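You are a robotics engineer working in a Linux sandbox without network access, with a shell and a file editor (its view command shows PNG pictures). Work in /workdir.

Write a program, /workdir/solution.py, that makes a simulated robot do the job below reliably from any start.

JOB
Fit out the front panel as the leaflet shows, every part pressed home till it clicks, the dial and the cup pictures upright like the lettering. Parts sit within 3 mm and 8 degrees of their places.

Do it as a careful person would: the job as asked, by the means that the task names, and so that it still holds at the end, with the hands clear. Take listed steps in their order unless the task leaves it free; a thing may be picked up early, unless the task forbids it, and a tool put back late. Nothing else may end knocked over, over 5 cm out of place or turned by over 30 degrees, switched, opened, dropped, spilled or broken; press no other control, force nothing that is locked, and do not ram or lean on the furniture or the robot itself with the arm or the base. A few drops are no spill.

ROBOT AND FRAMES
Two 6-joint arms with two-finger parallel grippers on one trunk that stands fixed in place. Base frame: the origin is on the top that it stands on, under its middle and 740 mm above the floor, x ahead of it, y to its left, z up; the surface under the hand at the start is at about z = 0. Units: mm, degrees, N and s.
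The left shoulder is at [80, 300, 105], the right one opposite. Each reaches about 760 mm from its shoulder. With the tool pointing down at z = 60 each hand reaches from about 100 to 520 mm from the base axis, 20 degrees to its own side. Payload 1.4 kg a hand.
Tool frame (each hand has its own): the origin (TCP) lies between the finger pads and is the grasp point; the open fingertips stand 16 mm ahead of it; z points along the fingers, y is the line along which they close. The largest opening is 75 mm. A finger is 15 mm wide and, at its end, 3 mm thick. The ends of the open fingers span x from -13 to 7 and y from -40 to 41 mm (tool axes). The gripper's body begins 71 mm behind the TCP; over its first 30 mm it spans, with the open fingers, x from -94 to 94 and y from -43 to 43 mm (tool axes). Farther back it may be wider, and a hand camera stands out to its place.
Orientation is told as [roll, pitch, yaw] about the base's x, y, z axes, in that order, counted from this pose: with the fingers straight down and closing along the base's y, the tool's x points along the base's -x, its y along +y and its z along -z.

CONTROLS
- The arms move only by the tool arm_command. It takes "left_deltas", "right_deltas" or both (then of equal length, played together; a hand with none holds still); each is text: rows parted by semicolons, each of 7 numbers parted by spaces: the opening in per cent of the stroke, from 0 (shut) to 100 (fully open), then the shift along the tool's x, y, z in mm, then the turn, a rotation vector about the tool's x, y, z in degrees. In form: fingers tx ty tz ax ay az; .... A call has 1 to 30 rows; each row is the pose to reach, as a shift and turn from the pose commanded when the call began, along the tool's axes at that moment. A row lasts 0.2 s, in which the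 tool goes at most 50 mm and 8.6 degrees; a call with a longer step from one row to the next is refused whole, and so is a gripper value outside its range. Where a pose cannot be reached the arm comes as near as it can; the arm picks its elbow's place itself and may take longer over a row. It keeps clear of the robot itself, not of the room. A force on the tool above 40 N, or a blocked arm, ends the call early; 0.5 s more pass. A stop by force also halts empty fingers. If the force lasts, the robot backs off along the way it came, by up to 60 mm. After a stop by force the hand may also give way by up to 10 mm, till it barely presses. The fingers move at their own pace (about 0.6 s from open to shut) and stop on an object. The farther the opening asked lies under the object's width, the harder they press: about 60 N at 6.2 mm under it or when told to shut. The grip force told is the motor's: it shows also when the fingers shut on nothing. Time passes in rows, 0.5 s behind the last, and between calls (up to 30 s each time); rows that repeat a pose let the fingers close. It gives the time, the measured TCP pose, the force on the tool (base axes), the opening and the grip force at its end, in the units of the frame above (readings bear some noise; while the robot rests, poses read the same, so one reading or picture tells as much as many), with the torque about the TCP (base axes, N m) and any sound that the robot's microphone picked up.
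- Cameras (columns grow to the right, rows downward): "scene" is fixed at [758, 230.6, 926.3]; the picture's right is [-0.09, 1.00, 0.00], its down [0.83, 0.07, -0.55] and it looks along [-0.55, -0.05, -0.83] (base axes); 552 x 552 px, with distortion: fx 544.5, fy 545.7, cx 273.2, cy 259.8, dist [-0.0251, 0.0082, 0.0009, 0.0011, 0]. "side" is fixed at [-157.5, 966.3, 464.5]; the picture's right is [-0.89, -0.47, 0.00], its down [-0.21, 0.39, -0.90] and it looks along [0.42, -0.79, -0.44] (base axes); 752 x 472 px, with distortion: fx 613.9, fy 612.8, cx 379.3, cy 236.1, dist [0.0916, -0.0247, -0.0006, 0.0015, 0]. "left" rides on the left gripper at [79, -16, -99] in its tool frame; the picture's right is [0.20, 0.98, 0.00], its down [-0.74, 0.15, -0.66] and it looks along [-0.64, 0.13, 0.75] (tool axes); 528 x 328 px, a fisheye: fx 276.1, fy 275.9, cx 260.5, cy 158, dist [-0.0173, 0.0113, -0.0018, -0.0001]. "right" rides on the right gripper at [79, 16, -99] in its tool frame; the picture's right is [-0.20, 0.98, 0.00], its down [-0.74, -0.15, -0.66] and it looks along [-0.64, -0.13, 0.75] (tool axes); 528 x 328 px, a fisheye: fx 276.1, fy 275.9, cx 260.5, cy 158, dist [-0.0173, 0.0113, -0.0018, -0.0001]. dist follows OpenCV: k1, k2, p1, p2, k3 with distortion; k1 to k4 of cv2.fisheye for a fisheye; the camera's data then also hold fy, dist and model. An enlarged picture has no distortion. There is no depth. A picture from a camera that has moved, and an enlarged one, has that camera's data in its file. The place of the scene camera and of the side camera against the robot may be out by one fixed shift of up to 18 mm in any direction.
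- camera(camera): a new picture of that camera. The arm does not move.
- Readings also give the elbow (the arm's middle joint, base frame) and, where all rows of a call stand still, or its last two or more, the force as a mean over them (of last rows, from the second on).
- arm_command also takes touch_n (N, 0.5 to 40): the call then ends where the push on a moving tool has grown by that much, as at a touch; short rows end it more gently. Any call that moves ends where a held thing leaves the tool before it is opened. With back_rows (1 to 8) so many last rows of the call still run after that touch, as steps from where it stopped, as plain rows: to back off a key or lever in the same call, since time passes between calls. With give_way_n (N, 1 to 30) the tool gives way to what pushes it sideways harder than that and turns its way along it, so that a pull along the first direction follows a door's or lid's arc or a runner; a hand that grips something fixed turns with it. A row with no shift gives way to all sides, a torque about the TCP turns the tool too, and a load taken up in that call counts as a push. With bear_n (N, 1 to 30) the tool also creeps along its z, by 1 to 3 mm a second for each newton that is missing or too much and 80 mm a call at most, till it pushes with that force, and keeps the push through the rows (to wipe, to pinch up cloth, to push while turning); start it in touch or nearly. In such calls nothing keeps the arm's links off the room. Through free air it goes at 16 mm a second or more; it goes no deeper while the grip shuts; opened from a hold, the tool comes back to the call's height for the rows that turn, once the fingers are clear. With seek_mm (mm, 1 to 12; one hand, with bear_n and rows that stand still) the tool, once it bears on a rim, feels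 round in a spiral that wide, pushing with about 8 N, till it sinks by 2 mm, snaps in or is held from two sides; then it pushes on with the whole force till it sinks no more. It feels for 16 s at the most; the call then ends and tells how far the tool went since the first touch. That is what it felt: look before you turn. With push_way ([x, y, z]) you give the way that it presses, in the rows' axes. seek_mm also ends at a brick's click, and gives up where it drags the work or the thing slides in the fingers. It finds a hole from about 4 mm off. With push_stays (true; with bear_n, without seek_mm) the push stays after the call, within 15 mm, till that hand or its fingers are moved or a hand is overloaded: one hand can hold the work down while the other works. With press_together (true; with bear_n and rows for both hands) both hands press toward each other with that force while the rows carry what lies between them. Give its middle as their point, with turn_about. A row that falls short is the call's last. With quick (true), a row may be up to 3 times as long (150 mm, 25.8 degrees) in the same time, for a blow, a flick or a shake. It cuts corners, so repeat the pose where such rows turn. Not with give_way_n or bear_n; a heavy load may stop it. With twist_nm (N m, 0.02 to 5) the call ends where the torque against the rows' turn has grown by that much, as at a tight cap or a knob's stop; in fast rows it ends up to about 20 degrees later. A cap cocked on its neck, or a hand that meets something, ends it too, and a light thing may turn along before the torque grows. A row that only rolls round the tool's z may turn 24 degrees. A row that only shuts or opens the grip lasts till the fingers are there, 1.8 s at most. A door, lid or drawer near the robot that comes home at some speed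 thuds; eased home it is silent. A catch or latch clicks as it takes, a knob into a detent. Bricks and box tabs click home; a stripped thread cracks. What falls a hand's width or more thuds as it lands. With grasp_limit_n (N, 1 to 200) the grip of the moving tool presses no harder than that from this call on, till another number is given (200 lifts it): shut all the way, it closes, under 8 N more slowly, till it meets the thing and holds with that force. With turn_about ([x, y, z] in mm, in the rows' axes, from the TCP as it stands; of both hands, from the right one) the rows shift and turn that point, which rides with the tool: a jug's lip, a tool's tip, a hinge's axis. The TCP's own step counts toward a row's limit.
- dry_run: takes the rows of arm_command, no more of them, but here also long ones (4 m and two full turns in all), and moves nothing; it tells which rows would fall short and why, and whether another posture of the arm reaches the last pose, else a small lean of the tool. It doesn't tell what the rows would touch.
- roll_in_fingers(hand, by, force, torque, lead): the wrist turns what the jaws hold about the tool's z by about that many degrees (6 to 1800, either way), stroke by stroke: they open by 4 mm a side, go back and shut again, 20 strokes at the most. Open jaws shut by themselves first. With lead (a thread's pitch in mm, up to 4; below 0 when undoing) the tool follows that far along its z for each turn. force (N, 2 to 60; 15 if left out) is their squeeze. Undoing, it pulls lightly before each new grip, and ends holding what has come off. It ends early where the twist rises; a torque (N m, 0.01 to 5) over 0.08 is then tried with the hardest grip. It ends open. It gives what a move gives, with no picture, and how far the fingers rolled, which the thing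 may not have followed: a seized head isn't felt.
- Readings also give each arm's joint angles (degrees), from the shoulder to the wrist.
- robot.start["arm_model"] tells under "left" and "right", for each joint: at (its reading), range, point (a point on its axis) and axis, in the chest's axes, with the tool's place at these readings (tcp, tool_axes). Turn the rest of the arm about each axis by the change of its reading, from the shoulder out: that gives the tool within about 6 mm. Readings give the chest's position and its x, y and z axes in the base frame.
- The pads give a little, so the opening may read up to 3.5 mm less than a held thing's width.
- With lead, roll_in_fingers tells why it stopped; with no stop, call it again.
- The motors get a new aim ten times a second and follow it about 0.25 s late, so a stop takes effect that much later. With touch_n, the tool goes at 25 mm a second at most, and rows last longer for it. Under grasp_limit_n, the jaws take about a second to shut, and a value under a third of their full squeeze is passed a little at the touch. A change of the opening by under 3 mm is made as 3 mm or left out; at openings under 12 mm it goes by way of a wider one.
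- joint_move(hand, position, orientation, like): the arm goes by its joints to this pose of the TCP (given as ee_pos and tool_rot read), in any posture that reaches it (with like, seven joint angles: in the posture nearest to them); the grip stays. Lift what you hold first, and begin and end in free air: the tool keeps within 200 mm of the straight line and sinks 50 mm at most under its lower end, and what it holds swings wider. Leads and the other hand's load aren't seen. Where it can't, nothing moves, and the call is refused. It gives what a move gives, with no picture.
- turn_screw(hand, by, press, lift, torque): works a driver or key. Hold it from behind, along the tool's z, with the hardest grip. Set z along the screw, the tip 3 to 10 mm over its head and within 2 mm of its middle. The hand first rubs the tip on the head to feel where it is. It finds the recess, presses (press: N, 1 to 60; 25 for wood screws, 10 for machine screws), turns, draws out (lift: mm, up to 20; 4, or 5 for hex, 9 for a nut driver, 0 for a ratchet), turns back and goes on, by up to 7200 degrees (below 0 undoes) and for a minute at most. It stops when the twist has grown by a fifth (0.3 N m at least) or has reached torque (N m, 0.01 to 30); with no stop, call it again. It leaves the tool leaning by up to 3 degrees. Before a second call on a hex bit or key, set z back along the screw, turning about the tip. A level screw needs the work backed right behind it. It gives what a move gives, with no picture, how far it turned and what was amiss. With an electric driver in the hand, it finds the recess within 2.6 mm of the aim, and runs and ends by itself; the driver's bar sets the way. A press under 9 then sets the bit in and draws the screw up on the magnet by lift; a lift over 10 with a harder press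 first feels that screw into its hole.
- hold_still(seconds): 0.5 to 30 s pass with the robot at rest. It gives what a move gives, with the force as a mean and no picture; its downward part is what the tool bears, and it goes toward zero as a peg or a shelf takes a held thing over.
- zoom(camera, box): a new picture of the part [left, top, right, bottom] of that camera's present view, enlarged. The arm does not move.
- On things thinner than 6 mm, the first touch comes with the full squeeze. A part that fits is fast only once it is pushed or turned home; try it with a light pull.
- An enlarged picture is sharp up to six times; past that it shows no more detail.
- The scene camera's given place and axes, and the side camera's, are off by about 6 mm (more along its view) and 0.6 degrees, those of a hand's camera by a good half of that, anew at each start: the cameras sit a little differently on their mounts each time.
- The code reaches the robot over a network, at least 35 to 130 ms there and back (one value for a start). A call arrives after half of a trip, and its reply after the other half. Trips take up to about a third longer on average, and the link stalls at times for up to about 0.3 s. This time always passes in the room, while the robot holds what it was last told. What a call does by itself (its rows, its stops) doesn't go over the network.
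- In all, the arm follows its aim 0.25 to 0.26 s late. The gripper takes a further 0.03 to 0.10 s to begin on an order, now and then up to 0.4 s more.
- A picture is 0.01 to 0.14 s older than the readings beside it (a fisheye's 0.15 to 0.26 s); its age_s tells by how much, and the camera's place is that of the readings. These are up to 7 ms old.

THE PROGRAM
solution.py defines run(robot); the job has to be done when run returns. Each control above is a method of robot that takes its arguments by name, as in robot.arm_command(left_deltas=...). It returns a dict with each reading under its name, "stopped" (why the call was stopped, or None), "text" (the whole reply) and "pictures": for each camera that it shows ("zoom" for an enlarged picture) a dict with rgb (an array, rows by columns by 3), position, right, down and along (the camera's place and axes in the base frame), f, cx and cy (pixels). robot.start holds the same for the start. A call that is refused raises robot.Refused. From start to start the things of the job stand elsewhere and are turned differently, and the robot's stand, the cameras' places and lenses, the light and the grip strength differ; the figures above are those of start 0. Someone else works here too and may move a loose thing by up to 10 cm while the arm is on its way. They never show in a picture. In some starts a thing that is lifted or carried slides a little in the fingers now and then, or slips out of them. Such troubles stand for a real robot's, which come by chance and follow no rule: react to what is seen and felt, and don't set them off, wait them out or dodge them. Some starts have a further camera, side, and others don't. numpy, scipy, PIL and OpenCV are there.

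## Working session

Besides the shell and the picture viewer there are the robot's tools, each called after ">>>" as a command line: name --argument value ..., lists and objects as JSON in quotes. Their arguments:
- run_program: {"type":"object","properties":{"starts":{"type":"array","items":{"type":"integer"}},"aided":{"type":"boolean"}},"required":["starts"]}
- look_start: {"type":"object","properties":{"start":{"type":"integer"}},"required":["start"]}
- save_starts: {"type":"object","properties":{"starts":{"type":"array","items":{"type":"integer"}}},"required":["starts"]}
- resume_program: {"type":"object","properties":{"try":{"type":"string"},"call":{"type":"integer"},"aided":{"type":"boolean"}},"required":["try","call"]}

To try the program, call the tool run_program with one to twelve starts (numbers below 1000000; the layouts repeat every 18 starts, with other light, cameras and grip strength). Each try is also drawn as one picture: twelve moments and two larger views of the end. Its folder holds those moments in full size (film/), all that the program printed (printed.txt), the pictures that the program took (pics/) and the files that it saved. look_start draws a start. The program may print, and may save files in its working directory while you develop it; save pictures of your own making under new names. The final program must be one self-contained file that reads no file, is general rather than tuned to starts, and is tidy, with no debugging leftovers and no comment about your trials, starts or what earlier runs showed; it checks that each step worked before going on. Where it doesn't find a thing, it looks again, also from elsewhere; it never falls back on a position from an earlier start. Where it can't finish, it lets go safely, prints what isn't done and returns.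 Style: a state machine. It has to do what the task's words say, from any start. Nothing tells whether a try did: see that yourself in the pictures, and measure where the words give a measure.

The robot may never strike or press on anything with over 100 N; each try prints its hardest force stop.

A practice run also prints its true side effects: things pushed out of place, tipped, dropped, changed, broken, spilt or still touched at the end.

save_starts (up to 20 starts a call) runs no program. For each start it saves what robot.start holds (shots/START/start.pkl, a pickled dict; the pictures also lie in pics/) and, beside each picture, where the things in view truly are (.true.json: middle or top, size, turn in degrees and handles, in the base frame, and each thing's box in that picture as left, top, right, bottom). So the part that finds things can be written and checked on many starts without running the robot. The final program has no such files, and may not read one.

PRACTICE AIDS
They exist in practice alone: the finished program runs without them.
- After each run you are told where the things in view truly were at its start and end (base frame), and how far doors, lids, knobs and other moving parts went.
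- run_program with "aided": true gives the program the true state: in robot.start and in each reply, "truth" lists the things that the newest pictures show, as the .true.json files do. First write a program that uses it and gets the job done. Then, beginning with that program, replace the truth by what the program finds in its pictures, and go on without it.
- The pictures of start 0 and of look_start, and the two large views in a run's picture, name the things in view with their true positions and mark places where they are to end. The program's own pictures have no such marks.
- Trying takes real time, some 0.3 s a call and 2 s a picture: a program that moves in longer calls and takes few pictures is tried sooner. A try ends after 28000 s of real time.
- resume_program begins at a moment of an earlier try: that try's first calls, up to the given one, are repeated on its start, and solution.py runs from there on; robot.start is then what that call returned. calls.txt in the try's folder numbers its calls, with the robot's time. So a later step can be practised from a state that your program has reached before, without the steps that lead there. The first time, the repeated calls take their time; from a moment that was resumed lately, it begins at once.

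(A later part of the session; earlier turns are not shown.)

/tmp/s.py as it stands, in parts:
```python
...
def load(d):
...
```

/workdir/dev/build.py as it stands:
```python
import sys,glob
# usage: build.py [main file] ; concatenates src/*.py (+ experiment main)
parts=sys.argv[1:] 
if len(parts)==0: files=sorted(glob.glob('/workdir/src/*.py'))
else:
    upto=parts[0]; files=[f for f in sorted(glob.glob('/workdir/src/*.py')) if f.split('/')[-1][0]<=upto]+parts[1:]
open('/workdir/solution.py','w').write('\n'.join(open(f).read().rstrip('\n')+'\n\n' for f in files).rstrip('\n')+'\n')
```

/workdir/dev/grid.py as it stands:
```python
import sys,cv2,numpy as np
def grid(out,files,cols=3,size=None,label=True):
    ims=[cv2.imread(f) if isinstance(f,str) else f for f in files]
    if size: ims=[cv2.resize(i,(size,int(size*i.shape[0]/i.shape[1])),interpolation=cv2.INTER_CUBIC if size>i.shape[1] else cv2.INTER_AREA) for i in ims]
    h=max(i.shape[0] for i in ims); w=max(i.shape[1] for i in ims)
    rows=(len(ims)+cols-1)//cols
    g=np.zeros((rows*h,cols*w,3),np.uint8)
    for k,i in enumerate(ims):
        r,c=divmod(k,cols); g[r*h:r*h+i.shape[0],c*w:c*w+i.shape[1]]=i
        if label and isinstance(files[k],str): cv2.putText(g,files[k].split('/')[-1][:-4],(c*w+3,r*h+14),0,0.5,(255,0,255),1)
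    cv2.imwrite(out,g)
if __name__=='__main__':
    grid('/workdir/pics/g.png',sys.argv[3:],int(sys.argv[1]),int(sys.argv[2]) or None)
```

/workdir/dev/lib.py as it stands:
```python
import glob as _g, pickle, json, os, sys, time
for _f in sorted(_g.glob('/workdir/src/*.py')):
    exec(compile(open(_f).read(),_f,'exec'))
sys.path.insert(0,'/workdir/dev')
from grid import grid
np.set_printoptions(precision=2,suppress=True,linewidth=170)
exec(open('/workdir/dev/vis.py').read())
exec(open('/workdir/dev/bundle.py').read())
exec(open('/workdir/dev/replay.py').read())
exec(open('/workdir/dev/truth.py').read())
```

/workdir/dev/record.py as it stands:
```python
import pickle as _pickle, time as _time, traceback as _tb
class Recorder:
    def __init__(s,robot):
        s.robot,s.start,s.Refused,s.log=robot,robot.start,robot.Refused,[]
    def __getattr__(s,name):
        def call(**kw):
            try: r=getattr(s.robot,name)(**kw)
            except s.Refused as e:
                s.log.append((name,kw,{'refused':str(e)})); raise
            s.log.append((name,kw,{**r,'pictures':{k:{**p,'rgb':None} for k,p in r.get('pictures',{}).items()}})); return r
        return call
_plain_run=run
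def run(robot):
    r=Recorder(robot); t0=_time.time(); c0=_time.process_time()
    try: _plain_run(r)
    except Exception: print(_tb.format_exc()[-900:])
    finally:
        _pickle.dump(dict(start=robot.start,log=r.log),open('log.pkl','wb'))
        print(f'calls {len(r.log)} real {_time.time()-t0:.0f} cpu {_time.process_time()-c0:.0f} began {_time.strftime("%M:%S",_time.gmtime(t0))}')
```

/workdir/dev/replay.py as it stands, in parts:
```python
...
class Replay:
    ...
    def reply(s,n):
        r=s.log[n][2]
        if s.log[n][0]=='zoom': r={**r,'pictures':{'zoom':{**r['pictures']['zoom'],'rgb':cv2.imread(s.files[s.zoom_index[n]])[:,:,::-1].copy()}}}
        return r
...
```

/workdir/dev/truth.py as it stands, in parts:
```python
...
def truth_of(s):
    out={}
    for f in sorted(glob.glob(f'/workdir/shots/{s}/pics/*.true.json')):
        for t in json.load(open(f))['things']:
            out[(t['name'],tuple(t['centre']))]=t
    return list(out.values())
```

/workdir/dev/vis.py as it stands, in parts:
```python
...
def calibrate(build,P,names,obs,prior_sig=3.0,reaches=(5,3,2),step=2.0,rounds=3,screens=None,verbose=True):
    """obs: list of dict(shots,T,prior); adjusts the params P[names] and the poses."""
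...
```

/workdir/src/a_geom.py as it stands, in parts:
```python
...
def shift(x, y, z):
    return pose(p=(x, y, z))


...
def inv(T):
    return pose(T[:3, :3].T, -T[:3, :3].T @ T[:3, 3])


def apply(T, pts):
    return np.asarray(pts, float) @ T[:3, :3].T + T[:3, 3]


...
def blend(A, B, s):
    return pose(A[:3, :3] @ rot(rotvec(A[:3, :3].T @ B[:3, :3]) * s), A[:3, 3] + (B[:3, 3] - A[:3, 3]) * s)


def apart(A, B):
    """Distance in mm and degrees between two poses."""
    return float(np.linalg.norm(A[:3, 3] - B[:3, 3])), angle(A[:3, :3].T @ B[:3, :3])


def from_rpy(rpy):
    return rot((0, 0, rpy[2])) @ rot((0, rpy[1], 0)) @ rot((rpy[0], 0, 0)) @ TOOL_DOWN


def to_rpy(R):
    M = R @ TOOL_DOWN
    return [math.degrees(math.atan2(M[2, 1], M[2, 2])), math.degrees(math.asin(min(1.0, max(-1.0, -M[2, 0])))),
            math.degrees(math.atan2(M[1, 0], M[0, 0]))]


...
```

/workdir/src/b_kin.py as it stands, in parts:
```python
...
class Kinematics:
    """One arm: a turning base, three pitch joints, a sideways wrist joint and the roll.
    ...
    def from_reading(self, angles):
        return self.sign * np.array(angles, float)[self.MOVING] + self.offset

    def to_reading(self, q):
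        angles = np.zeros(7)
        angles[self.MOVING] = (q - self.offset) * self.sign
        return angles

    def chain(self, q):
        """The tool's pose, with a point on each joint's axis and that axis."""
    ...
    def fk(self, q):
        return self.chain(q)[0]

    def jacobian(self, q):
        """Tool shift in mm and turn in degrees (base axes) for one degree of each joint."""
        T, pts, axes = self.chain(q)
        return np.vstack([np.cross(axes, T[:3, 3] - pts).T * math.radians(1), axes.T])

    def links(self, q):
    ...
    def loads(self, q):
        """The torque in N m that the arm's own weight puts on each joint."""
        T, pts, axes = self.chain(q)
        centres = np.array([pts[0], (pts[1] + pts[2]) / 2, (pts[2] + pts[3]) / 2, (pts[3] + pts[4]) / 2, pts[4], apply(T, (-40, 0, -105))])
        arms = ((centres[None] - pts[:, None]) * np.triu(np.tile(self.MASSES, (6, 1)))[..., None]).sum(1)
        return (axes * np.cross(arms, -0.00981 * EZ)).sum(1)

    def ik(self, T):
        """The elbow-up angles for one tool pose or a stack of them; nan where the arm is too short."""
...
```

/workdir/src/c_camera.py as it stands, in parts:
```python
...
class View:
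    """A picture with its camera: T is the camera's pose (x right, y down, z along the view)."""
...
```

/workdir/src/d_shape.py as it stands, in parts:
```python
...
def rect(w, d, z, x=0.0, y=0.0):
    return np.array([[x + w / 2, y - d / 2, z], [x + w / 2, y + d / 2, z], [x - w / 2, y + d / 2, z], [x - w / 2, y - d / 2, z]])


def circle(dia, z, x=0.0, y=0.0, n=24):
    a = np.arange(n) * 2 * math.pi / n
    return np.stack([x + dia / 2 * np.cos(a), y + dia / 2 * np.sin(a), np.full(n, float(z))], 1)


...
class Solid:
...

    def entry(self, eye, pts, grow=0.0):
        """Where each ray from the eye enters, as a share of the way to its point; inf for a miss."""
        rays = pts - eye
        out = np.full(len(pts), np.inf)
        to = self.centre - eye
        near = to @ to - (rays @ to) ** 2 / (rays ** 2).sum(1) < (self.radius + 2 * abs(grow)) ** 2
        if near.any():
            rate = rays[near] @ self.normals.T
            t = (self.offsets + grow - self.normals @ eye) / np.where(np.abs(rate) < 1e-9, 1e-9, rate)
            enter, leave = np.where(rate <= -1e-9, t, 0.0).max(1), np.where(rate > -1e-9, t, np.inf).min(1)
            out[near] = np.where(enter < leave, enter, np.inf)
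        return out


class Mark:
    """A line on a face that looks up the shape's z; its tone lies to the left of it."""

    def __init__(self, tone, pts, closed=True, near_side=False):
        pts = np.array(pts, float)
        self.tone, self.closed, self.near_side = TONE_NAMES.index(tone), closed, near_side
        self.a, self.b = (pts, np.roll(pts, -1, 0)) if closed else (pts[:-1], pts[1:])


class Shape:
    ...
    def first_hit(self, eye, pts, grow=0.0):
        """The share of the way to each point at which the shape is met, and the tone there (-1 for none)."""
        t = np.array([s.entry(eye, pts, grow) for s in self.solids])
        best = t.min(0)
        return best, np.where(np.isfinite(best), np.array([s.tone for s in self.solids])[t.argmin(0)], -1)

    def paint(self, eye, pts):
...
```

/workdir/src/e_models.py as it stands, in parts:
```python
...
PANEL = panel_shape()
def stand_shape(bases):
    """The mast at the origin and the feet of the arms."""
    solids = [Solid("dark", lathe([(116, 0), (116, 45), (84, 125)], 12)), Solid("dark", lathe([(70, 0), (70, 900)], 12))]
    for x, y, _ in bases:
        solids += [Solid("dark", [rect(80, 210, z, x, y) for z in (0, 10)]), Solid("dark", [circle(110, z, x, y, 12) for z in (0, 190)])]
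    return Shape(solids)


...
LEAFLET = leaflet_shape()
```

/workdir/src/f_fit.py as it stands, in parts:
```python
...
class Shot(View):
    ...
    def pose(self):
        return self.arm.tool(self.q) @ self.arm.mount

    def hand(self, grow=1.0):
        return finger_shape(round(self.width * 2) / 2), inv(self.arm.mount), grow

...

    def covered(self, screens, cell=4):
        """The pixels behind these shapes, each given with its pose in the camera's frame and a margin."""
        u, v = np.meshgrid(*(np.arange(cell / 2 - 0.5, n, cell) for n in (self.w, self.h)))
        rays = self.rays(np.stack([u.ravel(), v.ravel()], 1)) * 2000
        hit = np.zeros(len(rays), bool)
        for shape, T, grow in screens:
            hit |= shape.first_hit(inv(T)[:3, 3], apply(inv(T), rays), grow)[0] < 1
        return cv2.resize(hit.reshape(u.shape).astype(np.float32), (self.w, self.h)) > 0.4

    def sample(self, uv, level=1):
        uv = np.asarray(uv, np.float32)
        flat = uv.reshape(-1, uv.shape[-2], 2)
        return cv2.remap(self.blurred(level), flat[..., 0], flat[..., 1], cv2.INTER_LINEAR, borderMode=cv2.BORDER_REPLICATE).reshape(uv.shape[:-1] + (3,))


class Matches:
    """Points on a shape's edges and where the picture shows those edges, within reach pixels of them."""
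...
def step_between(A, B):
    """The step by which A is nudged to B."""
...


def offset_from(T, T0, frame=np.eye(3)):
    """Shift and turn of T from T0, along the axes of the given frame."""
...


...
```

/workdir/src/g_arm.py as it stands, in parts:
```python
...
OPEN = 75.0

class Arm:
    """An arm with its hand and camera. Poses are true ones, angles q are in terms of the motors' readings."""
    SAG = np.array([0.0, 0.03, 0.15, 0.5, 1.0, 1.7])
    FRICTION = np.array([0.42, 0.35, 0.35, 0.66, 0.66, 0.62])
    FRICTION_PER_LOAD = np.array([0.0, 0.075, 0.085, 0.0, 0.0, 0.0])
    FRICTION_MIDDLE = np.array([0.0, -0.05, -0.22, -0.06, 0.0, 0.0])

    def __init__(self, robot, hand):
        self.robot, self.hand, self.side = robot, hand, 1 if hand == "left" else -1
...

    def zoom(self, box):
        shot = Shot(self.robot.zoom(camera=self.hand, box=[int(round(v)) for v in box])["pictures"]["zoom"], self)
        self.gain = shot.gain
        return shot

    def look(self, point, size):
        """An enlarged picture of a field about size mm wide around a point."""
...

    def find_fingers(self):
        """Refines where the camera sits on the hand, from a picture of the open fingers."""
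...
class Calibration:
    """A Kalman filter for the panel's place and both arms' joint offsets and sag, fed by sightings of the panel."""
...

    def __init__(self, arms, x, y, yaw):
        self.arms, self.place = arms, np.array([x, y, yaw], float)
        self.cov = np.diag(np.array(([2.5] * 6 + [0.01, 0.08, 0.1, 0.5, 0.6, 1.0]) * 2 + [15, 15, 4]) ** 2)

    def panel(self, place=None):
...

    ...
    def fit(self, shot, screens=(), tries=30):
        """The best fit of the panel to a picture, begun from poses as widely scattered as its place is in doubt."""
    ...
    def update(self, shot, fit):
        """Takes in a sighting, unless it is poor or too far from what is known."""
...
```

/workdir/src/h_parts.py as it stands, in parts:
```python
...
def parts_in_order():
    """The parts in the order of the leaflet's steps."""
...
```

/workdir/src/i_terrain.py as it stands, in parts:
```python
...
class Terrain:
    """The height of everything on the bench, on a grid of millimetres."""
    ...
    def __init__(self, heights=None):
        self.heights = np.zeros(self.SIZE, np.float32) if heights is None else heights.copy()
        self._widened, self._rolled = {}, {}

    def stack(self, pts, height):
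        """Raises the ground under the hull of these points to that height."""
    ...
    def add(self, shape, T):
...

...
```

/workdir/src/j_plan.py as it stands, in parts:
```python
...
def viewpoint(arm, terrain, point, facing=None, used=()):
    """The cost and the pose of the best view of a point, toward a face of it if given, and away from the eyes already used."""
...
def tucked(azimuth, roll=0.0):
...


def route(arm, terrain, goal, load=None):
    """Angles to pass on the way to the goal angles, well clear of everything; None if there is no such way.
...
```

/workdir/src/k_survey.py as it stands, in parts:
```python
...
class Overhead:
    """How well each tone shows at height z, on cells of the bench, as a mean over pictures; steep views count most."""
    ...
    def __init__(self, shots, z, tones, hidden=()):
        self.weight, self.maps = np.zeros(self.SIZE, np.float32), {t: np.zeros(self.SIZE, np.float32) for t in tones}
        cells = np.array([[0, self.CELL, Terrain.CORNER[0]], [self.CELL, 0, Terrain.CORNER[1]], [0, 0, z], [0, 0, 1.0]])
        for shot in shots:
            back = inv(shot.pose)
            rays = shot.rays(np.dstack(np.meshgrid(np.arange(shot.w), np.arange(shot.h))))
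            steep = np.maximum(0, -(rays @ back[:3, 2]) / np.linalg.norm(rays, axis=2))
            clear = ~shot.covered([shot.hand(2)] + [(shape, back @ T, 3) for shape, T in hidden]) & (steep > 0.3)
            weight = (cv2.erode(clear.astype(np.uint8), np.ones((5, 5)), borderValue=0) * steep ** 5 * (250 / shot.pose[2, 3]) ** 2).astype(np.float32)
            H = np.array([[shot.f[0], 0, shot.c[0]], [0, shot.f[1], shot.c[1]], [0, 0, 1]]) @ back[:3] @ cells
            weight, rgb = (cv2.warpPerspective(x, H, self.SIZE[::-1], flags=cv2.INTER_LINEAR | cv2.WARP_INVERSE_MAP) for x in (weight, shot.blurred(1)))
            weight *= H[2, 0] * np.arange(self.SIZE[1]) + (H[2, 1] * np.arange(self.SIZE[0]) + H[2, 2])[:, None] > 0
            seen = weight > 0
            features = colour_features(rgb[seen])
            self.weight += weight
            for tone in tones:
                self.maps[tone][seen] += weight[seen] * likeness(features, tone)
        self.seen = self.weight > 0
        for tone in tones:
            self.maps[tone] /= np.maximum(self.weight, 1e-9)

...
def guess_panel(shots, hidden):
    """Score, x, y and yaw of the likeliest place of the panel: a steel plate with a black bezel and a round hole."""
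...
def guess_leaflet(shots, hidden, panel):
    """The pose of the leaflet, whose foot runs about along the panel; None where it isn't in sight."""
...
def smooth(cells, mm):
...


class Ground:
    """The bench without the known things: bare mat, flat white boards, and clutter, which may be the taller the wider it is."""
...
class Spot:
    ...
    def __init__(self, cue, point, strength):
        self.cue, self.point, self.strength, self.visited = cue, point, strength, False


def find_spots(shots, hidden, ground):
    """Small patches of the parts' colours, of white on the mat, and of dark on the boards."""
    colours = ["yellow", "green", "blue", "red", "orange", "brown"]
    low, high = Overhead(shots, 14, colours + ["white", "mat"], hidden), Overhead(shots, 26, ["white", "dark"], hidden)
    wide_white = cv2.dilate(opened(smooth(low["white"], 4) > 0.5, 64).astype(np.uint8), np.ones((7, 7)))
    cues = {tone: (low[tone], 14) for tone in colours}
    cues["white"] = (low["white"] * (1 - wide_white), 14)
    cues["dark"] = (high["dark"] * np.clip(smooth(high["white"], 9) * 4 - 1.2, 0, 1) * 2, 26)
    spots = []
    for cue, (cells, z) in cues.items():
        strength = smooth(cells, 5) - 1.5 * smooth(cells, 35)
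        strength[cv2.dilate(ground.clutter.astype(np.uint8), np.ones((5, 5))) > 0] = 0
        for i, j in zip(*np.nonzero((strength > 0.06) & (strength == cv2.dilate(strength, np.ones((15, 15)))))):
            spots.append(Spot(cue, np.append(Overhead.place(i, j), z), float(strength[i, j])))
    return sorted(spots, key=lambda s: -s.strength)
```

View /workdir/pics/g.png

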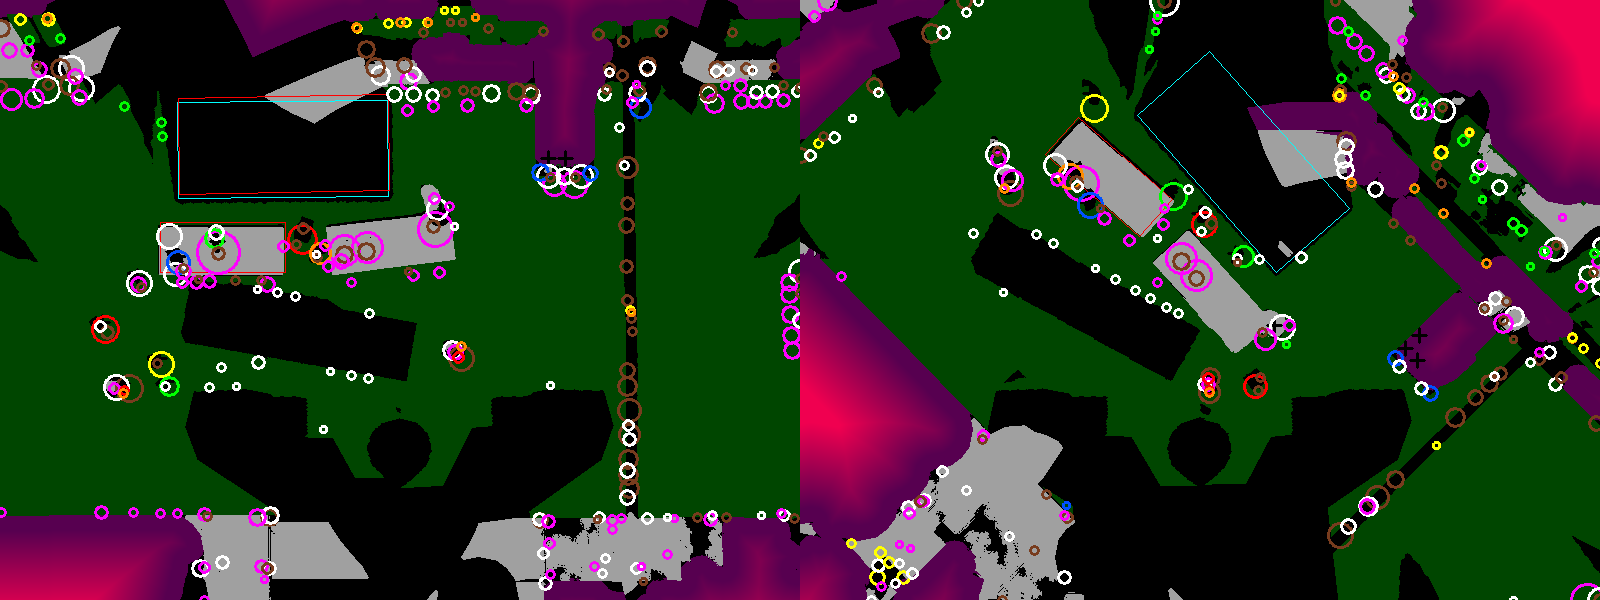

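```bash
cd /workdir && python3 - <<'EOF'
p='src/g_arm.py'; s=open(p).read()
i=s.index('class Arm:'); j=s.index('    def zoom(self, box):')
s=s[:i]+'''class Blocked(Exception):
    """A move was stopped, or there is no way to make it."""


class Arm:
    """An arm with its hand and camera. Poses are true ones, angles q are in terms of the motors' readings.

    errors: the joints' offsets and their sag in degrees per N m. force: what the fingertips are to exert, in base axes.
    """
    SAG = np.array([0.0, 0.03, 0.15, 0.5, 1.0, 1.7])
    STIFFNESS = np.array([72.0, 74.0, 74.0, 14.0, 14.0, 12.0])
    FRICTION = np.array([0.42, 0.35, 0.35, 0.66, 0.66, 0.62])
    FRICTION_PER_LOAD = np.array([0.0, 0.075, 0.085, 0.0, 0.0, 0.0])
    FRICTION_MIDDLE = np.array([0.0, -0.05, -0.22, -0.06, 0.0, 0.0])
    SUBSETS = [np.array([k >> j & 1 for j in range(6)], bool) for k in range(1, 64)]

    def __init__(self, robot, hand):
        self.robot, self.hand, self.side = robot, hand, 1 if hand == "left" else -1
        self.kin = Kinematics(robot.start["arm_model"][hand], np.array(robot.start["chest position"], float))
        self.errors = np.concatenate([np.zeros(6), self.SAG])
        self.opening, self.gain, self.clicks, self.anchored = OPEN, None, 0, False
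        self.force, self.point, self.bias = np.zeros(3), np.array([2.0, 0.0, 16.0]), np.zeros(6)
        self.take(robot.start)
        self.aim = self.kin.fk(self.q)
        self.fisheye = View(robot.start["pictures"][hand])
        self.mount = pose((inv(self.aim) @ self.fisheye.T)[:3, :3], (79.2, -16.3 * self.side, -99.8))

    def take(self, reply):
        self.reply = reply
        self.q = self.kin.ik(pose(from_rpy(reply[self.hand + "_tool_rot"]), reply[self.hand + "_ee_pos"]))
        joints = self.kin.from_reading(reply[self.hand + "_joint angles"])
        if not np.abs(self.q - joints).max() < 1.0:
            self.q = joints
        self.width = float(reply[self.hand + "_grip_width"])
        self.clicks += sum("snap" in line or "click" in line for line in reply["text"].splitlines() if "heard" in line)

    def true_angles(self, q, errors=None):
        errors = self.errors if errors is None else errors
        return q + errors[:6] + errors[6:] * self.kin.loads(q)

    def tool(self, q=None, errors=None):
        return self.kin.fk(self.true_angles(self.q if q is None else q, errors))

    def angles_for(self, T):
        q = wanted = self.kin.ik(T)
        for _ in range(0 if np.isnan(q).any() else 2):
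            q = q + wanted - self.true_angles(q)
        return q

    def lead(self, q, way):
        """The aim that brings the joints to q when they move this way, against their friction and the force."""
        aim = q + self.bias + self.FRICTION_MIDDLE + (self.FRICTION + self.FRICTION_PER_LOAD * np.abs(self.kin.loads(q))) * way
        if self.force.any():
            aim += np.degrees(self.kin.torques(self.true_angles(q), self.point, self.force) / self.STIFFNESS)
        aim[2] = max(aim[2], 4.0)
        return self.kin.fk(np.clip(aim, self.kin.low + 0.2, self.kin.high - 0.2))

    def command(self, aims, **options):
        """Plays these aims of the tool, with further rows between them where a step is too long. Raises Blocked at a stop."""
        rows = [self.aim]
        for aim in aims:
            mm, degrees = apart(rows[-1], aim)
            n, start = int(max(mm / 48, degrees / 8.3)) + 1, rows[-1]
            rows += [blend(start, aim, (k + 1) / n) for k in range(n)]
        for batch in np.array_split(np.array(rows[1:]), math.ceil((len(rows) - 1) / 30)):
            text = "; ".join(" ".join(f"{v:.3f}" for v in (self.opening / OPEN * 100, *step_between(self.aim, aim))) for aim in batch)
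            self.take(self.robot.arm_command(**{self.hand + "_deltas": text}, **options))
            self.aim = batch[-1]
            if self.reply["stopped"]:
                self.aim, self.anchored = self.kin.fk(self.q), False
                raise Blocked(self.reply["stopped"])

    def follow(self, path, step=40.0):
        """Goes through these angles in rows of at most step mm."""
        aims, q = [], self.q
        for goal in path:
            way = np.sign(goal - q) * (np.abs(goal - q) > 0.1)
            aims += [self.lead(x, way) for x in np.linspace(q, goal, 2 + int(np.abs(goal - q).max() * 20 / step))[1:]]
            q = goal
        rows = [self.aim]
        for aim, following in zip(aims, aims[1:]):
            mm, degrees = apart(rows[-1], following)
            if mm > step or degrees > 8.2 * min(1.0, step / 25):
                rows.append(aim)
        self.command(rows[1:] + [aims[-1], aims[-1], self.lead(q, 0)])

    def line(self, T, step=15.0):
        start = self.tool()
        mm, degrees = apart(start, T)
        n = int(max(mm / 25, degrees / 10)) + 1
        path = np.array([self.angles_for(blend(start, T, (k + 1) / n)) for k in range(n)])
        if np.isnan(path).any():
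            raise Blocked("out of reach")
        self.follow(path, step)

    def settle(self, T, point, tolerance, tries=5, weights=(1.0, 1.0, 0.7, 0.6, 0.6, 0.8)):
        """Brings a point of the tool to where it lies at pose T, with as few joints as will do, since each slips unevenly."""
        for _ in range(tries):
            here = self.tool() @ shift(*point)
            miss = offset_from(T @ shift(*point), here) * weights
            if np.linalg.norm(miss) < tolerance:
                break
            J = self.kin.jacobian(self.true_angles(self.q), point) * np.array(weights)[:, None]
            best = (np.inf, None)
            for moved in self.SUBSETS:
                dq = np.zeros(6)
                dq[moved] = np.linalg.solve(J[:, moved].T @ J[:, moved] + 0.01 * np.eye(moved.sum()), J[:, moved].T @ miss)
                best = min(best, (np.sum((J @ dq - miss) ** 2) + np.sum((0.13 * J[:, moved]) ** 2), dq), key=lambda x: x[0])
            if best[0] > np.sum(miss ** 2) * 1.6:
                break
            way, goal = np.sign(best[1]), self.q + best[1]
            self.command([self.lead(self.q + best[1] * s, way * (0.6 + 0.4 * s)) for s in (0.0, 0.3, 0.6, 0.85, 1.0, 1.0)] + [self.lead(goal, 0)])
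            self.bias = np.clip(self.bias + 0.5 * (goal - self.q), -1.0, 1.0)
        return offset_from(T @ shift(*point), self.tool() @ shift(*point))

    def anchor(self):
        """In free air: makes the aim, which a stop leaves uncertain, known again."""
        self.bias = np.zeros(6)
        if not self.anchored:
            aim = self.lead(self.q, 0)
            self.take(self.robot.joint_move(hand=self.hand, position=aim[:3, 3].tolist(), orientation=to_rpy(aim[:3, :3]),
                                            like=self.kin.to_reading(self.q).tolist()))
            self.aim, self.anchored = aim, not self.reply["stopped"]

    def grip(self, opening, **options):
        self.opening = min(OPEN, opening)
        self.command([self.aim] * 3, **options)

'''+s[j:]
open(p,'w').write(s)
p='src/b_kin.py'; s=open(p).read()
s=s.replace('''    def jacobian(self, q):
        """Tool shift in mm and turn in degrees (base axes) for one degree of each joint."""
        T, pts, axes = self.chain(q)
        return np.vstack([np.cross(axes, T[:3, 3] - pts).T * math.radians(1), axes.T])
''','''    def jacobian(self, q, point):
        """The shift in mm of a point of the tool and its turn in degrees (base axes) for one degree of each joint."""
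        T, pts, axes = self.chain(q)
        return np.vstack([np.cross(axes, apply(T, point) - pts).T * math.radians(1), axes.T])

    def torques(self, q, point, force):
        """The torques in N m with which a point of the tool exerts a force."""
        return force @ self.jacobian(q, point)[:3] / math.radians(1000)
''')
open(p,'w').write(s)
p='src/k_survey.py'; s=open(p).read()
s=s.replace('def find_spots(shots, hidden, ground):','def find_spots(shots, hidden, ground, centre):')
s=s.replace('''dark on the boards."""''','''dark on the boards.

    Those count for less that lie far from the centre or have anything but mat and board around them.
    """''')
s=s.replace('''    spots = []
''','''    i, j = np.indices(Overhead.SIZE)
    far = np.hypot(*(k * Overhead.CELL + Terrain.CORNER[n] - centre[n] for n, k in enumerate((i, j))))
    odd = smooth(low.seen & ~ground.mat & ~ground.board, 30)
    fitting = np.clip((680 - far) / 250, 0, 1) * np.clip(1.6 - 3 * odd, 0, 1) * ~ground.clutter
    spots = []
''')
s=s.replace('''        strength = smooth(cells, 5) - 1.5 * smooth(cells, 35)
        strength[cv2.dilate(ground.clutter.astype(np.uint8), np.ones((5, 5))) > 0] = 0
''','''        strength = (smooth(cells, 5) - 2.0 * smooth(cells, 35)) * fitting
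''')
open(p,'w').write(s)
EOF
cat > src/m_bench.py <<'EOF'
# --------------------------------------------------------------------------- what is known of the bench
class Bench:
    """Both arms, and all that their cameras have found."""
    RINGS = [((-12, 88, 99), (105, 70, 35, 0, -35, -70)), ((-10, 78, 92), (-62, -32, -2, 28, 58, 88))]

    def __init__(self, robot):
        self.arms, self.parts = [Arm(robot, hand) for hand in ("left", "right")], parts_in_order()
        self.stand = stand_shape([arm.kin.base for arm in self.arms])
        self.calibration = self.leaflet = self.ground = None
        self.shots, self.spots = [], []

    def seat(self, part):
        return self.calibration.panel() @ part.seat

    def place_of(self, part):
        return self.seat(part) if part.home else part.pose

    def fixtures(self):
        things = [(self.stand, np.eye(4))] + ([(PANEL, self.calibration.panel())] if self.calibration else [])
        return things + ([] if self.leaflet is None else [(LEAFLET, self.leaflet)])

    def known_parts(self, but=None):
        return [(part.shape, self.place_of(part)) for part in self.parts if part is not but and self.place_of(part) is not None]

    def screens(self, shot, but=None):
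        back = inv(shot.pose)
        return [(shape, back @ T, 1.5) for shape, T in self.known_parts(but)]

    def terrain(self, arm, but=None):
        """All that this arm has to keep clear of, with the other arm parked."""
        terrain = Terrain(self.ground and self.ground.heights)
        for shape, T in [(self.stand, np.eye(4)), (PANEL, self.calibration.panel())] + self.known_parts(but):
            terrain.add(shape, T)
        if self.leaflet is not None:
            for depth in range(0, 140, 3):
                terrain.stack(apply(self.leaflet, rect(430, 196 - depth, 0, 0, 96 + depth / 2)), 2 * depth + 6)
        for spot in self.spots:
            if spot.solid:
                terrain.stack(circle(26, 0, *spot.point[:2]), 31)
        other = self.arms[arm is self.arms[0]]
        terrain.stack(np.vstack([circle(130, 0, *other.kin.base[:2]), circle(220, 0, *other.tool(self.parked(other))[:2, 3])]), 500)
        return terrain

    @staticmethod
    def parked(arm):
        return tucked(100 * arm.side)

    def travel(self, arm, goal, but=None, load=None):
        """Moves an arm to these angles, clear of everything, once the other arm is out of the way."""
        for mover, q in ((other, self.parked(other)) for other in self.arms if other is not arm):
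            if np.abs(mover.q - q).max() > 8:
                self._travel(mover, q, None, None)
        self._travel(arm, goal, but, load)

    def _travel(self, arm, goal, but, load):
        path = None if np.isnan(goal).any() else route(arm, self.terrain(arm, but), goal, load)
        if path is None:
            raise Blocked("no free way")
        arm.anchor()
        arm.follow(path)

    def view(self, point, facing=None, used=(), arms=None):
        """Brings a camera to where it sees a point well; returns that arm."""
        views = [(*viewpoint(arm, self.terrain(arm), point, facing, used), arm) for arm in arms or self.arms]
        cost, T, arm = min(views, key=lambda v: v[0])
        if cost > 5000:
            raise Blocked("no place to look from")
        arm.opening = OPEN
        self.travel(arm, arm.angles_for(T))
        return arm

    def sweep(self, offset):
        """Takes pictures all round each arm, from close above its base."""
        self.shots = []
        for arm in self.arms:
            arm.opening = OPEN
            for posture, azimuths in self.RINGS:
                for azimuth in azimuths:
                    arm.follow([np.array([(azimuth + offset) * arm.side, *posture, 0.0, 0.0])])
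                    self.shots.append(arm.zoom((100, 0, 428, 328)))
            arm.follow([self.parked(arm)])

    def find_panel(self):
        """Finds the panel in the sweep's pictures, and learns from them what it can about the arms."""
        x, y, yaw = guess_panel(self.shots, [(self.stand, np.eye(4))])[1:]

        def showing(guess):
            def share(shot):
                T = inv(shot.pose) @ guess.panel()
                return np.sum(250 / np.linalg.norm(apply(T, Matches(shot, PANEL, T, 3, 6.0, [shot.hand()]).pts), axis=1))
            return [shot for shot in sorted(self.shots, key=share, reverse=True) if share(shot) > 30]
        guesses = [Calibration(self.arms, x, y, yaw + flip, self.calibration) for flip in (0, 180)]
        self.calibration = max(guesses, key=lambda guess: sum(guess.fit(shot, tries=12).merit for shot in showing(guess)[:3]))
        return sum(self.see_panel(shot) for shot in showing(self.calibration)) >= 2

    def see_panel(self, shot):
        return self.calibration.update(shot, self.calibration.fit(shot, self.screens(shot)))

    def map_ground(self):
        self.leaflet = None
        self.leaflet = guess_leaflet(self.shots, self.fixtures(), self.calibration.panel())
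        hidden = self.fixtures() + self.known_parts()
        self.ground = Ground(self.shots, hidden)
        self.spots = find_spots(self.shots, hidden, self.ground, self.calibration.place)
EOF
python3 - <<'EOF'
p='/workdir/src/g_arm.py'; s=open(p).read()
s=s.replace('''    def __init__(self, arms, x, y, yaw):
        self.arms, self.place = arms, np.array([x, y, yaw], float)
        self.cov = np.diag(np.array(([2.5] * 6 + [0.01, 0.08, 0.1, 0.5, 0.6, 1.0]) * 2 + [15, 15, 4]) ** 2)
''','''    def __init__(self, arms, x, y, yaw, earlier=None):
        self.arms, self.place = arms, np.array([x, y, yaw], float)
        self.cov = np.diag(np.array(([2.5] * 6 + [0.01, 0.08, 0.1, 0.5, 0.6, 1.0]) * 2 + [15, 15, 4]) ** 2)
        if earlier:
            self.cov[:24, :24] = earlier.cov[:24, :24]
''')
open(p,'w').write(s)
p='/workdir/src/k_survey.py'; s=open(p).read()
s=s.replace('''self.cue, self.point, self.strength, self.visited = cue, point, strength, False''','''self.cue, self.point, self.strength, self.visited = cue, point, strength, False
        self.solid = strength > 0.25''')
open(p,'w').write(s)
p='/workdir/src/i_terrain.py'; s=open(p).read()
s=s.replace('''        self.heights = np.zeros(self.SIZE, np.float32) if heights is None else heights.copy()''','''        self.heights = np.zeros(self.SIZE, np.float32) if heights is None else heights.copy()''')
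open(p,'w').write(s)
EOF
cat > /tmp/m.py <<'EOF'
exec(open('/tmp/s.py').read())
for d in ('011_start0','011_start7'):
    robot,arms,shots=load(d); b=Bench(robot); b.arms=arms; b.shots=shots; t=time.time()
    print(b.find_panel(),b.calibration.place,time.time()-t); b.map_ground(); print(time.time()-t,len(b.spots))
    print([(s.cue,round(s.strength,2),s.point[:2].astype(int).tolist()) for s in b.spots[:32]])
    for a in arms: a.q=b.parked(a)
    for tr in truth_of(int(d.split('start')[1]))[:12]:
        if 'panel'==tr['name'][-5:]: continue
        t=time.time(); p=np.array(tr['centre']); res=[]
        for a in arms:
            ter=b.terrain(a); c,T=viewpoint(a,ter,p); res.append((c,T,a,ter))
        c,T,a,ter=min(res,key=lambda x:x[0]); t1=time.time()-t; q=a.angles_for(T); r=route(a,ter,q); print(tr['name'],a.hand,round(c,1),q.round(),(T@a.mount)[:3,3].round(),None if r is None else len(r),round(t1,1),round(time.time()-t,1)); a.q=q
EOF
python3 /tmp/m.py
```

```text
True [233.45 198.33 260.04] 4.512406826019287
13.51425051689148 83
[('dark', 1.29, [396, 364]), ('dark', 0.99, [442, -70]), ('dark', 0.82, [406, 66]), ('dark', 0.79, [400, 112]), ('red', 0.71, [242, 590]), ('red', 0.68, [420, 198]), ('brown', 0.67, [124, 542]), ('yellow', 0.66, [172, 478]), ('white', 0.61, [126, 568]), ('white', 0.57, [428, 462]), ('white', 0.57, [332, 524]), ('brown', 0.56, [184, -124]), ('blue', 0.53, [376, 444]), ('white', 0.51, [352, 448]), ('orange', 0.51, [394, 160]), ('green', 0.43, [128, 462]), ('green', 0.43, [424, 372]), ('white', 0.4, [200, -104]), ('white', 0.37, [478, -72]), ('brown', 0.36, [398, 68]), ('white', 0.35, [-130, 260]), ('white', 0.34, [436, 368]), ('dark', 0.33, [332, 266]), ('brown', 0.33, [392, 112]), ('dark', 0.31, [196, -110]), ('dark', 0.31, [332, 524]), ('dark',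 0.28, [378, 118]), ('dark', 0.27, [358, 434]), ('brown', 0.24, [394, 362]), ('brown', 0.23, [-134, 260]), ('white', 0.21, [-236, 262]), ('brown', 0.21, [236, 586])]
white button cap left 0.6 [ 52.  37.  58.  92.  13. -53.] [369. 500. 186.] 1 0.1 0.2
yellow button cap left 0.4 [ 83.  22.  91.  90.  19. -34.] [188. 504. 188.] 1 0.1 0.1
green button cap left 0.2 [ 85.   3. 104.  83.  10. -34.] [165. 450. 186.] 1 0.1 0.1
blue button cap left 0.7 [ 27.  29.  63.  86.   1. -19.] [345. 380. 180.] 1 0.1 0.2
red button cap left 0.3 [56. 29. 65. 84.  1. 10.] [213. 532. 172.] 1 0.1 0.2
panel gauge right 1.2 [  8.  47.  44.  91. -30.  84.] [496. -93. 204.] 2 0.2 0.3
green pilot lens left 0.5 [ 15.  30.  62.  86.   1. -31.] [376. 302. 179.] 1 0.1 0.2
orange pilot lens left 0.3 [ -8.  36.  60.  92.  13. -52.] [385. 134. 186.] 1 0.2 0.2
mains rocker left 0.1 [-11.  36.  53.  89.   1. -42.] [383. 141. 176.] 1 0.2 0.2
walnut knob left 0.8 [62. 22. 80. 89. -7. 31.] [116. 527. 191.] 1 0.1 0.2
walnut knob right 0.5 [ 26.  22.  89.  91. -20.  39.] [ 221. -102.  192.] 1 0.2 0.2
True [296.75 223.66  60.79] 5.392545223236084
13.909313440322876 61
[('dark', 0.98, [534, 236]), ('dark', 0.84, [384, 38]), ('dark', 0.82, [350, 8]), ('green', 0.71, [508, 52]), ('red', 0.7, [452, -8]), ('yellow', 0.68, [684, 210]), ('orange', 0.63, [548, 258]), ('blue', 0.63, [490, 218]), ('brown', 0.57, [512, 378]), ('white', 0.57, [570, 288]), ('white', 0.57, [242, -162]), ('red', 0.56, [128, -108]), ('green', 0.52, [386, -86]), ('white', 0.5, [592, 404]), ('dark', 0.49, [222, -130]), ('dark', 0.47, [540, 374]), ('white', 0.45, [548, 386]), ('brown', 0.44, [116, -18]), ('brown', 0.39, [144, -20]), ('brown', 0.37, [376, 38]), ('brown', 0.33, [344, 8]), ('dark', 0.29, [582, 402]), ('brown', 0.23, [536, 246]), ('dark',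 0.23, [462, 190]), ('dark', 0.21, [542, 284]), ('dark', 0.21, [130, -16]), ('white', 0.21, [132, -6]), ('white', 0.19, [528, 244]), ('white', 0.19, [894, 68]), ('white', 0.18, [130, -28]), ('white', 0.16, [476, -10]), ('brown', 0.15, [-134, 268])]
white button cap left 1.2 [  29.   50.   45.   75.   29. -109.] [602. 437. 191.] 2 0.1 0.2
yellow button cap left 14.4 [ 2. 40. 46. 51. 22. 25.] [504. 320. 131.] 2 0.1 0.1
green button cap left 1.0 [-43.  42.  57.  70. -29. 109.] [502.  67. 194.] 1 0.2 0.2
blue button cap left 0.2 [-30.  35.  70.  75. -31.  91.] [473. 222. 193.] 2 0.2 0.2
red button cap left 0.3 [-53.  47.  49.  79. -30.  98.] [451.   8. 191.] 2 0.2 0.2
panel gauge left 0.3 [-79.  43.  45.  88. -15. 102.] [ 282. -130.  201.] 1 0.2 0.2
green pilot lens left 0.2 [-59.  44.  47.  84. -15. 107.] [419. -46. 187.] 1 0.2 0.2
orange pilot lens left 0.5 [-16.  44.  45.  86. -15. 104.] [553. 293. 195.] 1 0.1 0.2
mains rocker left 0.8 [-83.  40.  49.  91.  -0.  67.] [206. -59. 178.] 1 0.2 0.2
walnut knob left 0.9 [ -7.  39.  62.  74. -30.  99.] [514. 381. 196.] 2 0.1 0.2
walnut knob left 0.8 [-79.  22.  76.  81.  -0.  27.] [143.  66. 179.] 2 0.2 0.2
```

```bash
cd /workdir && python3 - <<'EOF'
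p='src/k_survey.py'; s=open(p).read()
old=s[s.index("            rays = shot.rays(np.dstack("):s.index("            H = np.array([[shot.f[0]")]
new='''            rays = shot.coarse_rays()
            steep = np.maximum(0, -(rays @ back[:3, 2]) / np.linalg.norm(rays, axis=2))
            clear = ~shot.covered([shot.hand(2)] + [(shape, back @ T, 3) for shape, T in hidden]) & (steep > 0.3)
            weight = cv2.resize((clear * steep ** 5 * (250 / shot.pose[2, 3]) ** 2).astype(np.float32), (shot.w, shot.h), interpolation=cv2.INTER_NEAREST)
            weight = cv2.erode(weight, np.ones((3, 3)), borderValue=0)
'''
s=s.replace(old,new)
open(p,'w').write(s)
p='src/f_fit.py'; s=open(p).read()
old=s[s.index("    def covered("):s.index("    def sample(")]
new='''    def coarse_rays(self):
        return self.rays(np.dstack(np.meshgrid(np.arange(1.5, self.w, 4), np.arange(1.5, self.h, 4))))

    def covered(self, screens):
        """Which of the coarse rays meet these shapes, each given with its pose in the camera's frame and a margin."""
        rays = self.coarse_rays() * 2000
        hit = np.zeros(rays.shape[:2], bool)
        for shape, T, grow in screens:
            hit[~hit] = shape.first_hit(inv(T)[:3, 3], apply(inv(T), rays[~hit]), grow)[0] < 1
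        return hit

'''
s=s.replace(old,new)
open(p,'w').write(s)
p='src/d_shape.py'; s=open(p).read()
s=s.replace('''        t = np.array([s.entry(eye, pts, grow) for s in self.solids])
        best = t.min(0)
        return best, np.where(np.isfinite(best), np.array([s.tone for s in self.solids])[t.argmin(0)], -1)
''','''        share, tone, rays = np.full(len(pts), np.inf), np.full(len(pts), -1), pts - eye
        to = np.array([s.centre for s in self.solids]) - eye
        off = (to ** 2).sum(1)[:, None] - (to @ rays.T) ** 2 / np.einsum("ij,ij->i", rays, rays)
        for solid, distance in zip(self.solids, off):
            k = np.nonzero(distance < (solid.radius + 2 * abs(grow)) ** 2)[0]
            if len(k):
                entry = solid.entry(eye, rays[k], grow)
                tone[k[entry < share[k]]] = solid.tone
                share[k] = np.minimum(share[k], entry)
        return share, tone
''')
old=s[s.index("    def entry(self, eye, pts, grow=0.0):"):s.index("class Mark:")]
new='''    def entry(self, eye, rays, grow):
        """Where each ray from the eye enters, as a share of its length; inf for a miss."""
        rate = self.normals @ rays.T
        t = (self.offsets + grow - self.normals @ eye)[:, None] / np.where(np.abs(rate) < 1e-9, 1e-9, rate)
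        enter, leave = np.where(rate <= -1e-9, t, 0.0).max(0), np.where(rate > -1e-9, t, np.inf).min(0)
        return np.where(enter < leave, enter, np.inf)


'''
s=s.replace(old,new)
open(p,'w').write(s)
p='src/m_bench.py'; s=open(p).read()
s=s.replace('''    def see_panel(self, shot):''','''    def calibrate(self, arm):
        """Looks at the near stretch of the panel from several sides."""
        points = sorted(apply(self.calibration.panel(), [(x, 0, 0) for x in (-140, -70, 0, 70, 140)]), key=lambda p: np.linalg.norm(p - arm.kin.base))
        ways = []
        for point in (points[0], points[0], points[2], points[1]):
            self.view(point, used=[point + way for way in ways], arms=[arm])
            shot = arm.look(point, 220)
            ways.append(shot.pose[:3, 3] - point)
            self.see_panel(shot)

    def see_panel(self, shot):''')
open(p,'w').write(s)
EOF
cat > dev/x8.py <<'EOF'
def run(robot):
    import pickle
    b=Bench(robot)
    for a in b.arms:
        a.anchor(); a.follow([tucked(0),b.parked(a)]); a.find_fingers()
    b.sweep(0); ok=b.find_panel(); b.map_ground()
    for a in b.arms: b.calibrate(a)
    b.map_ground()
    truth={}
    for r in [robot.start]+[x[2] for x in robot.log]:
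        for t in r.get('truth',[]):
            if not any(k[0]==t['name'] and np.hypot(*(np.array(k[1])-t['centre'])[:2])<(30 if 'knob' in t['name'] or 'board' in t['name'] else 999) for k in truth): truth[t['name'],tuple(t['centre'])]=t
    parts=[t for t in truth.values() if any(w in t['name'] for w in ('button cap','gauge','pilot lens','rocker','walnut')) and np.hypot(*t['centre'][:2])<800]
    rng=np.random.default_rng(0); jobs=[(t['name'],np.array(t['centre'])+[*rng.normal(0,5,2),0]) for t in parts]
    for s in b.spots:
        if len(jobs)<len(parts)+3 and min(np.hypot(*(s.point-p)[:2]) for n,p in jobs)>45: jobs.append(('spot '+s.cue,s.point))
    jobs.sort(key=lambda j:math.atan2(j[1][1],j[1][0])); looks=[]
    for n,p in jobs:
        try: a=b.view(p); a.look(p,130); looks.append((len(robot.log)-1,n,p))
        except Blocked as e: print(n,e)
    if b.leaflet is not None:
        a=b.arms[int(b.leaflet[1,3]<0)]; p=apply(b.leaflet,(0,85,170)); az=math.degrees(math.atan2(*(p-a.kin.base)[1::-1]))
        a.opening=OPEN; b.travel(a,np.array([az,-14,70,75,0,0.])); a.look(p,500); looks.append((len(robot.log)-1,'leaflet',p))
    pickle.dump(dict(looks=looks,truth=list(truth.values())),open('looks.pkl','wb')); print(ok,len(parts))
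EOF
python3 dev/build.py m dev/x8.py dev/record.py; cat > /tmp/m.py <<'EOF'
exec(open('/tmp/s.py').read())
robot,arms,shots=load('011_start0'); b=Bench(robot); b.arms=arms; b.shots=shots; t=time.time()
print(b.find_panel(),b.calibration.place,time.time()-t); b.map_ground(); print(time.time()-t,len(b.spots))
EOF
python3 /tmp/m.py
```

```text
True [233.45 198.33 260.04] 3.3689823150634766
8.184200048446655 88
```

>>> run_program --starts '[7,9]' --aided true

```text
start 7: the program ran to its end; ended at 169 s after 106 calls; force stops 0; side effects: none; picture: runs/012_start7/film.png
truly, at the start (base frame, mm): front panel middle [303.0, 228.0, 27.0], turned 62.0 degrees; white button cap middle [601.0, 414.0, 9.0], turned -15.0 degrees; yellow button cap middle [713.0, 219.0, 9.0], turned -12.0 degrees; green button cap middle [524.0, 60.0, 12.0], turned 126.0 degrees; blue button cap middle [496.0, 227.0, 11.0], turned 121.0 degrees; red button cap middle [473.0, 1.0, 9.0], turned -80.0 degrees; panel gauge middle [250.0, -148.0, 22.0], turned -119.0 degrees; green pilot lens middle [393.0, -71.0, 8.0], turned 79.0 degrees; orange pilot lens middle [552.0, 257.0, 16.0], turned -72.0 degrees; mains rocker middle [148.0, -113.0, 13.0], turned -49.0 degrees; walnut knob middle [535.0, 392.0, 14.0], turned -174.0 degrees; walnut knob middle [140.0, -13.0, 14.0], turned 0.0 degrees; brass union nut middle [203.0, -411.0, 12.0], turned -136.0 degrees; brass union nut middle [229.0, -438.0, 12.0], turned 117.0 degrees; kitting board middle [546.0, 182.0, 4.0], turned -131.0 degrees; brass union nut middle [180.0, -435.0, 12.0], turned -60.0 degrees
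truly, at the end (base frame, mm): front panel middle [303.0, 228.0, 27.0], turned 62.0 degrees; white button cap middle [601.0, 414.0, 9.0], turned -15.0 degrees; yellow button cap middle [713.0, 219.0, 9.0], turned -12.0 degrees; green button cap middle [524.0, 60.0, 12.0], turned 126.0 degrees; blue button cap middle [496.0, 227.0, 11.0], turned 121.0 degrees; red button cap middle [473.0, 1.0, 9.0], turned -80.0 degrees; panel gauge middle [250.0, -148.0, 22.0], turned -119.0 degrees; green pilot lens middle [393.0, -71.0, 8.0], turned 79.0 degrees; orange pilot lens middle [552.0, 257.0, 16.0], turned -72.0 degrees; mains rocker middle [148.0, -113.0, 13.0], turned -49.0 degrees; walnut knob middle [535.0, 392.0, 14.0], turned -174.0 degrees; walnut knob middle [140.0, -13.0, 14.0], turned 0.0 degrees; leaflet middle [583.0, -84.0, 133.0], turned -138.0 degrees; kitting board middle [322.0, -21.0, 15.0], turned -137.0 degrees; parts bin middle [219.0, -474.0, 30.0], turned -135.0 degrees
True 11
calls 106 real 168 cpu 22 began 44:38

start 9: the program ran to its end; ended at 161 s after 106 calls; force stops 0; side effects: none; picture: runs/012_start9/film.png
truly, at the start (base frame, mm): front panel middle [200.0, -54.0, 27.0], turned -96.0 degrees; white button cap middle [297.0, 221.0, 10.0], turned 114.0 degrees; yellow button cap middle [342.0, 15.0, 17.0], turned -122.0 degrees; green button cap middle [458.0, 250.0, 9.0], turned -145.0 degrees; blue button cap middle [396.0, 150.0, 17.0], turned 123.0 degrees; red button cap middle [438.0, 69.0, 11.0], turned 131.0 degrees; panel gauge middle [237.0, -404.0, 18.0], turned -152.0 degrees; green pilot lens middle [312.0, -110.0, 16.0], turned -41.0 degrees; orange pilot lens middle [419.0, 0.0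, 15.0], turned -24.0 degrees; mains rocker middle [313.0, -44.0, 13.0], turned -89.0 degrees; walnut knob middle [171.0, 252.0, 14.0], turned 79.0 degrees; walnut knob middle [365.0, -402.0, 14.0], turned 96.0 degrees; kitting board middle [355.0, -205.0, 15.0], turned -90.0 degrees; kitting board middle [366.0, 120.0, 4.0], turned -88.0 degrees; leaflet middle [555.0, -109.0, 133.0], turned -92.0 degrees; brass union nut middle [534.0, -547.0, 12.0], turned -91.0 degrees
truly, at the end (base frame, mm): front panel middle [200.0, -54.0, 27.0], turned -96.0 degrees; white button cap middle [297.0, 221.0, 10.0], turned 114.0 degrees; yellow button cap middle [342.0, 15.0, 17.0], turned -122.0 degrees; green button cap middle [458.0, 250.0, 9.0], turned -145.0 degrees; blue button cap middle [396.0, 150.0, 17.0], turned 123.0 degrees; red button cap middle [438.0, 69.0, 11.0], turned 131.0 degrees; panel gauge middle [237.0, -404.0, 18.0], turned -152.0 degrees; green pilot lens middle [312.0, -110.0, 16.0], turned -41.0 degrees; orange pilot lens middle [419.0, 0.0, 15.0], turned -24.0 degrees; mains rocker middle [313.0, -44.0, 13.0], turned -89.0 degrees; walnut knob middle [171.0, 252.0, 14.0], turned 79.0 degrees; walnut knob middle [365.0, -402.0, 14.0], turned 96.0 degrees; kitting board middle [355.0, -205.0, 15.0], turned -90.0 degrees; leaflet middle [555.0, -109.0, 133.0], turned -92.0 degrees; kitting board middle [366.0, 120.0, 4.0], turned -88.0 degrees
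True 11
calls 106 real 165 cpu 22 began 44:38
```

```bash
cd /workdir && python3 dev/grid.py 8 220 $(ls runs/012_start7/pics/*zoom.png | tail -16) $(ls runs/012_start9/pics/*zoom.png | tail -16)
```

```text
(no output)
```

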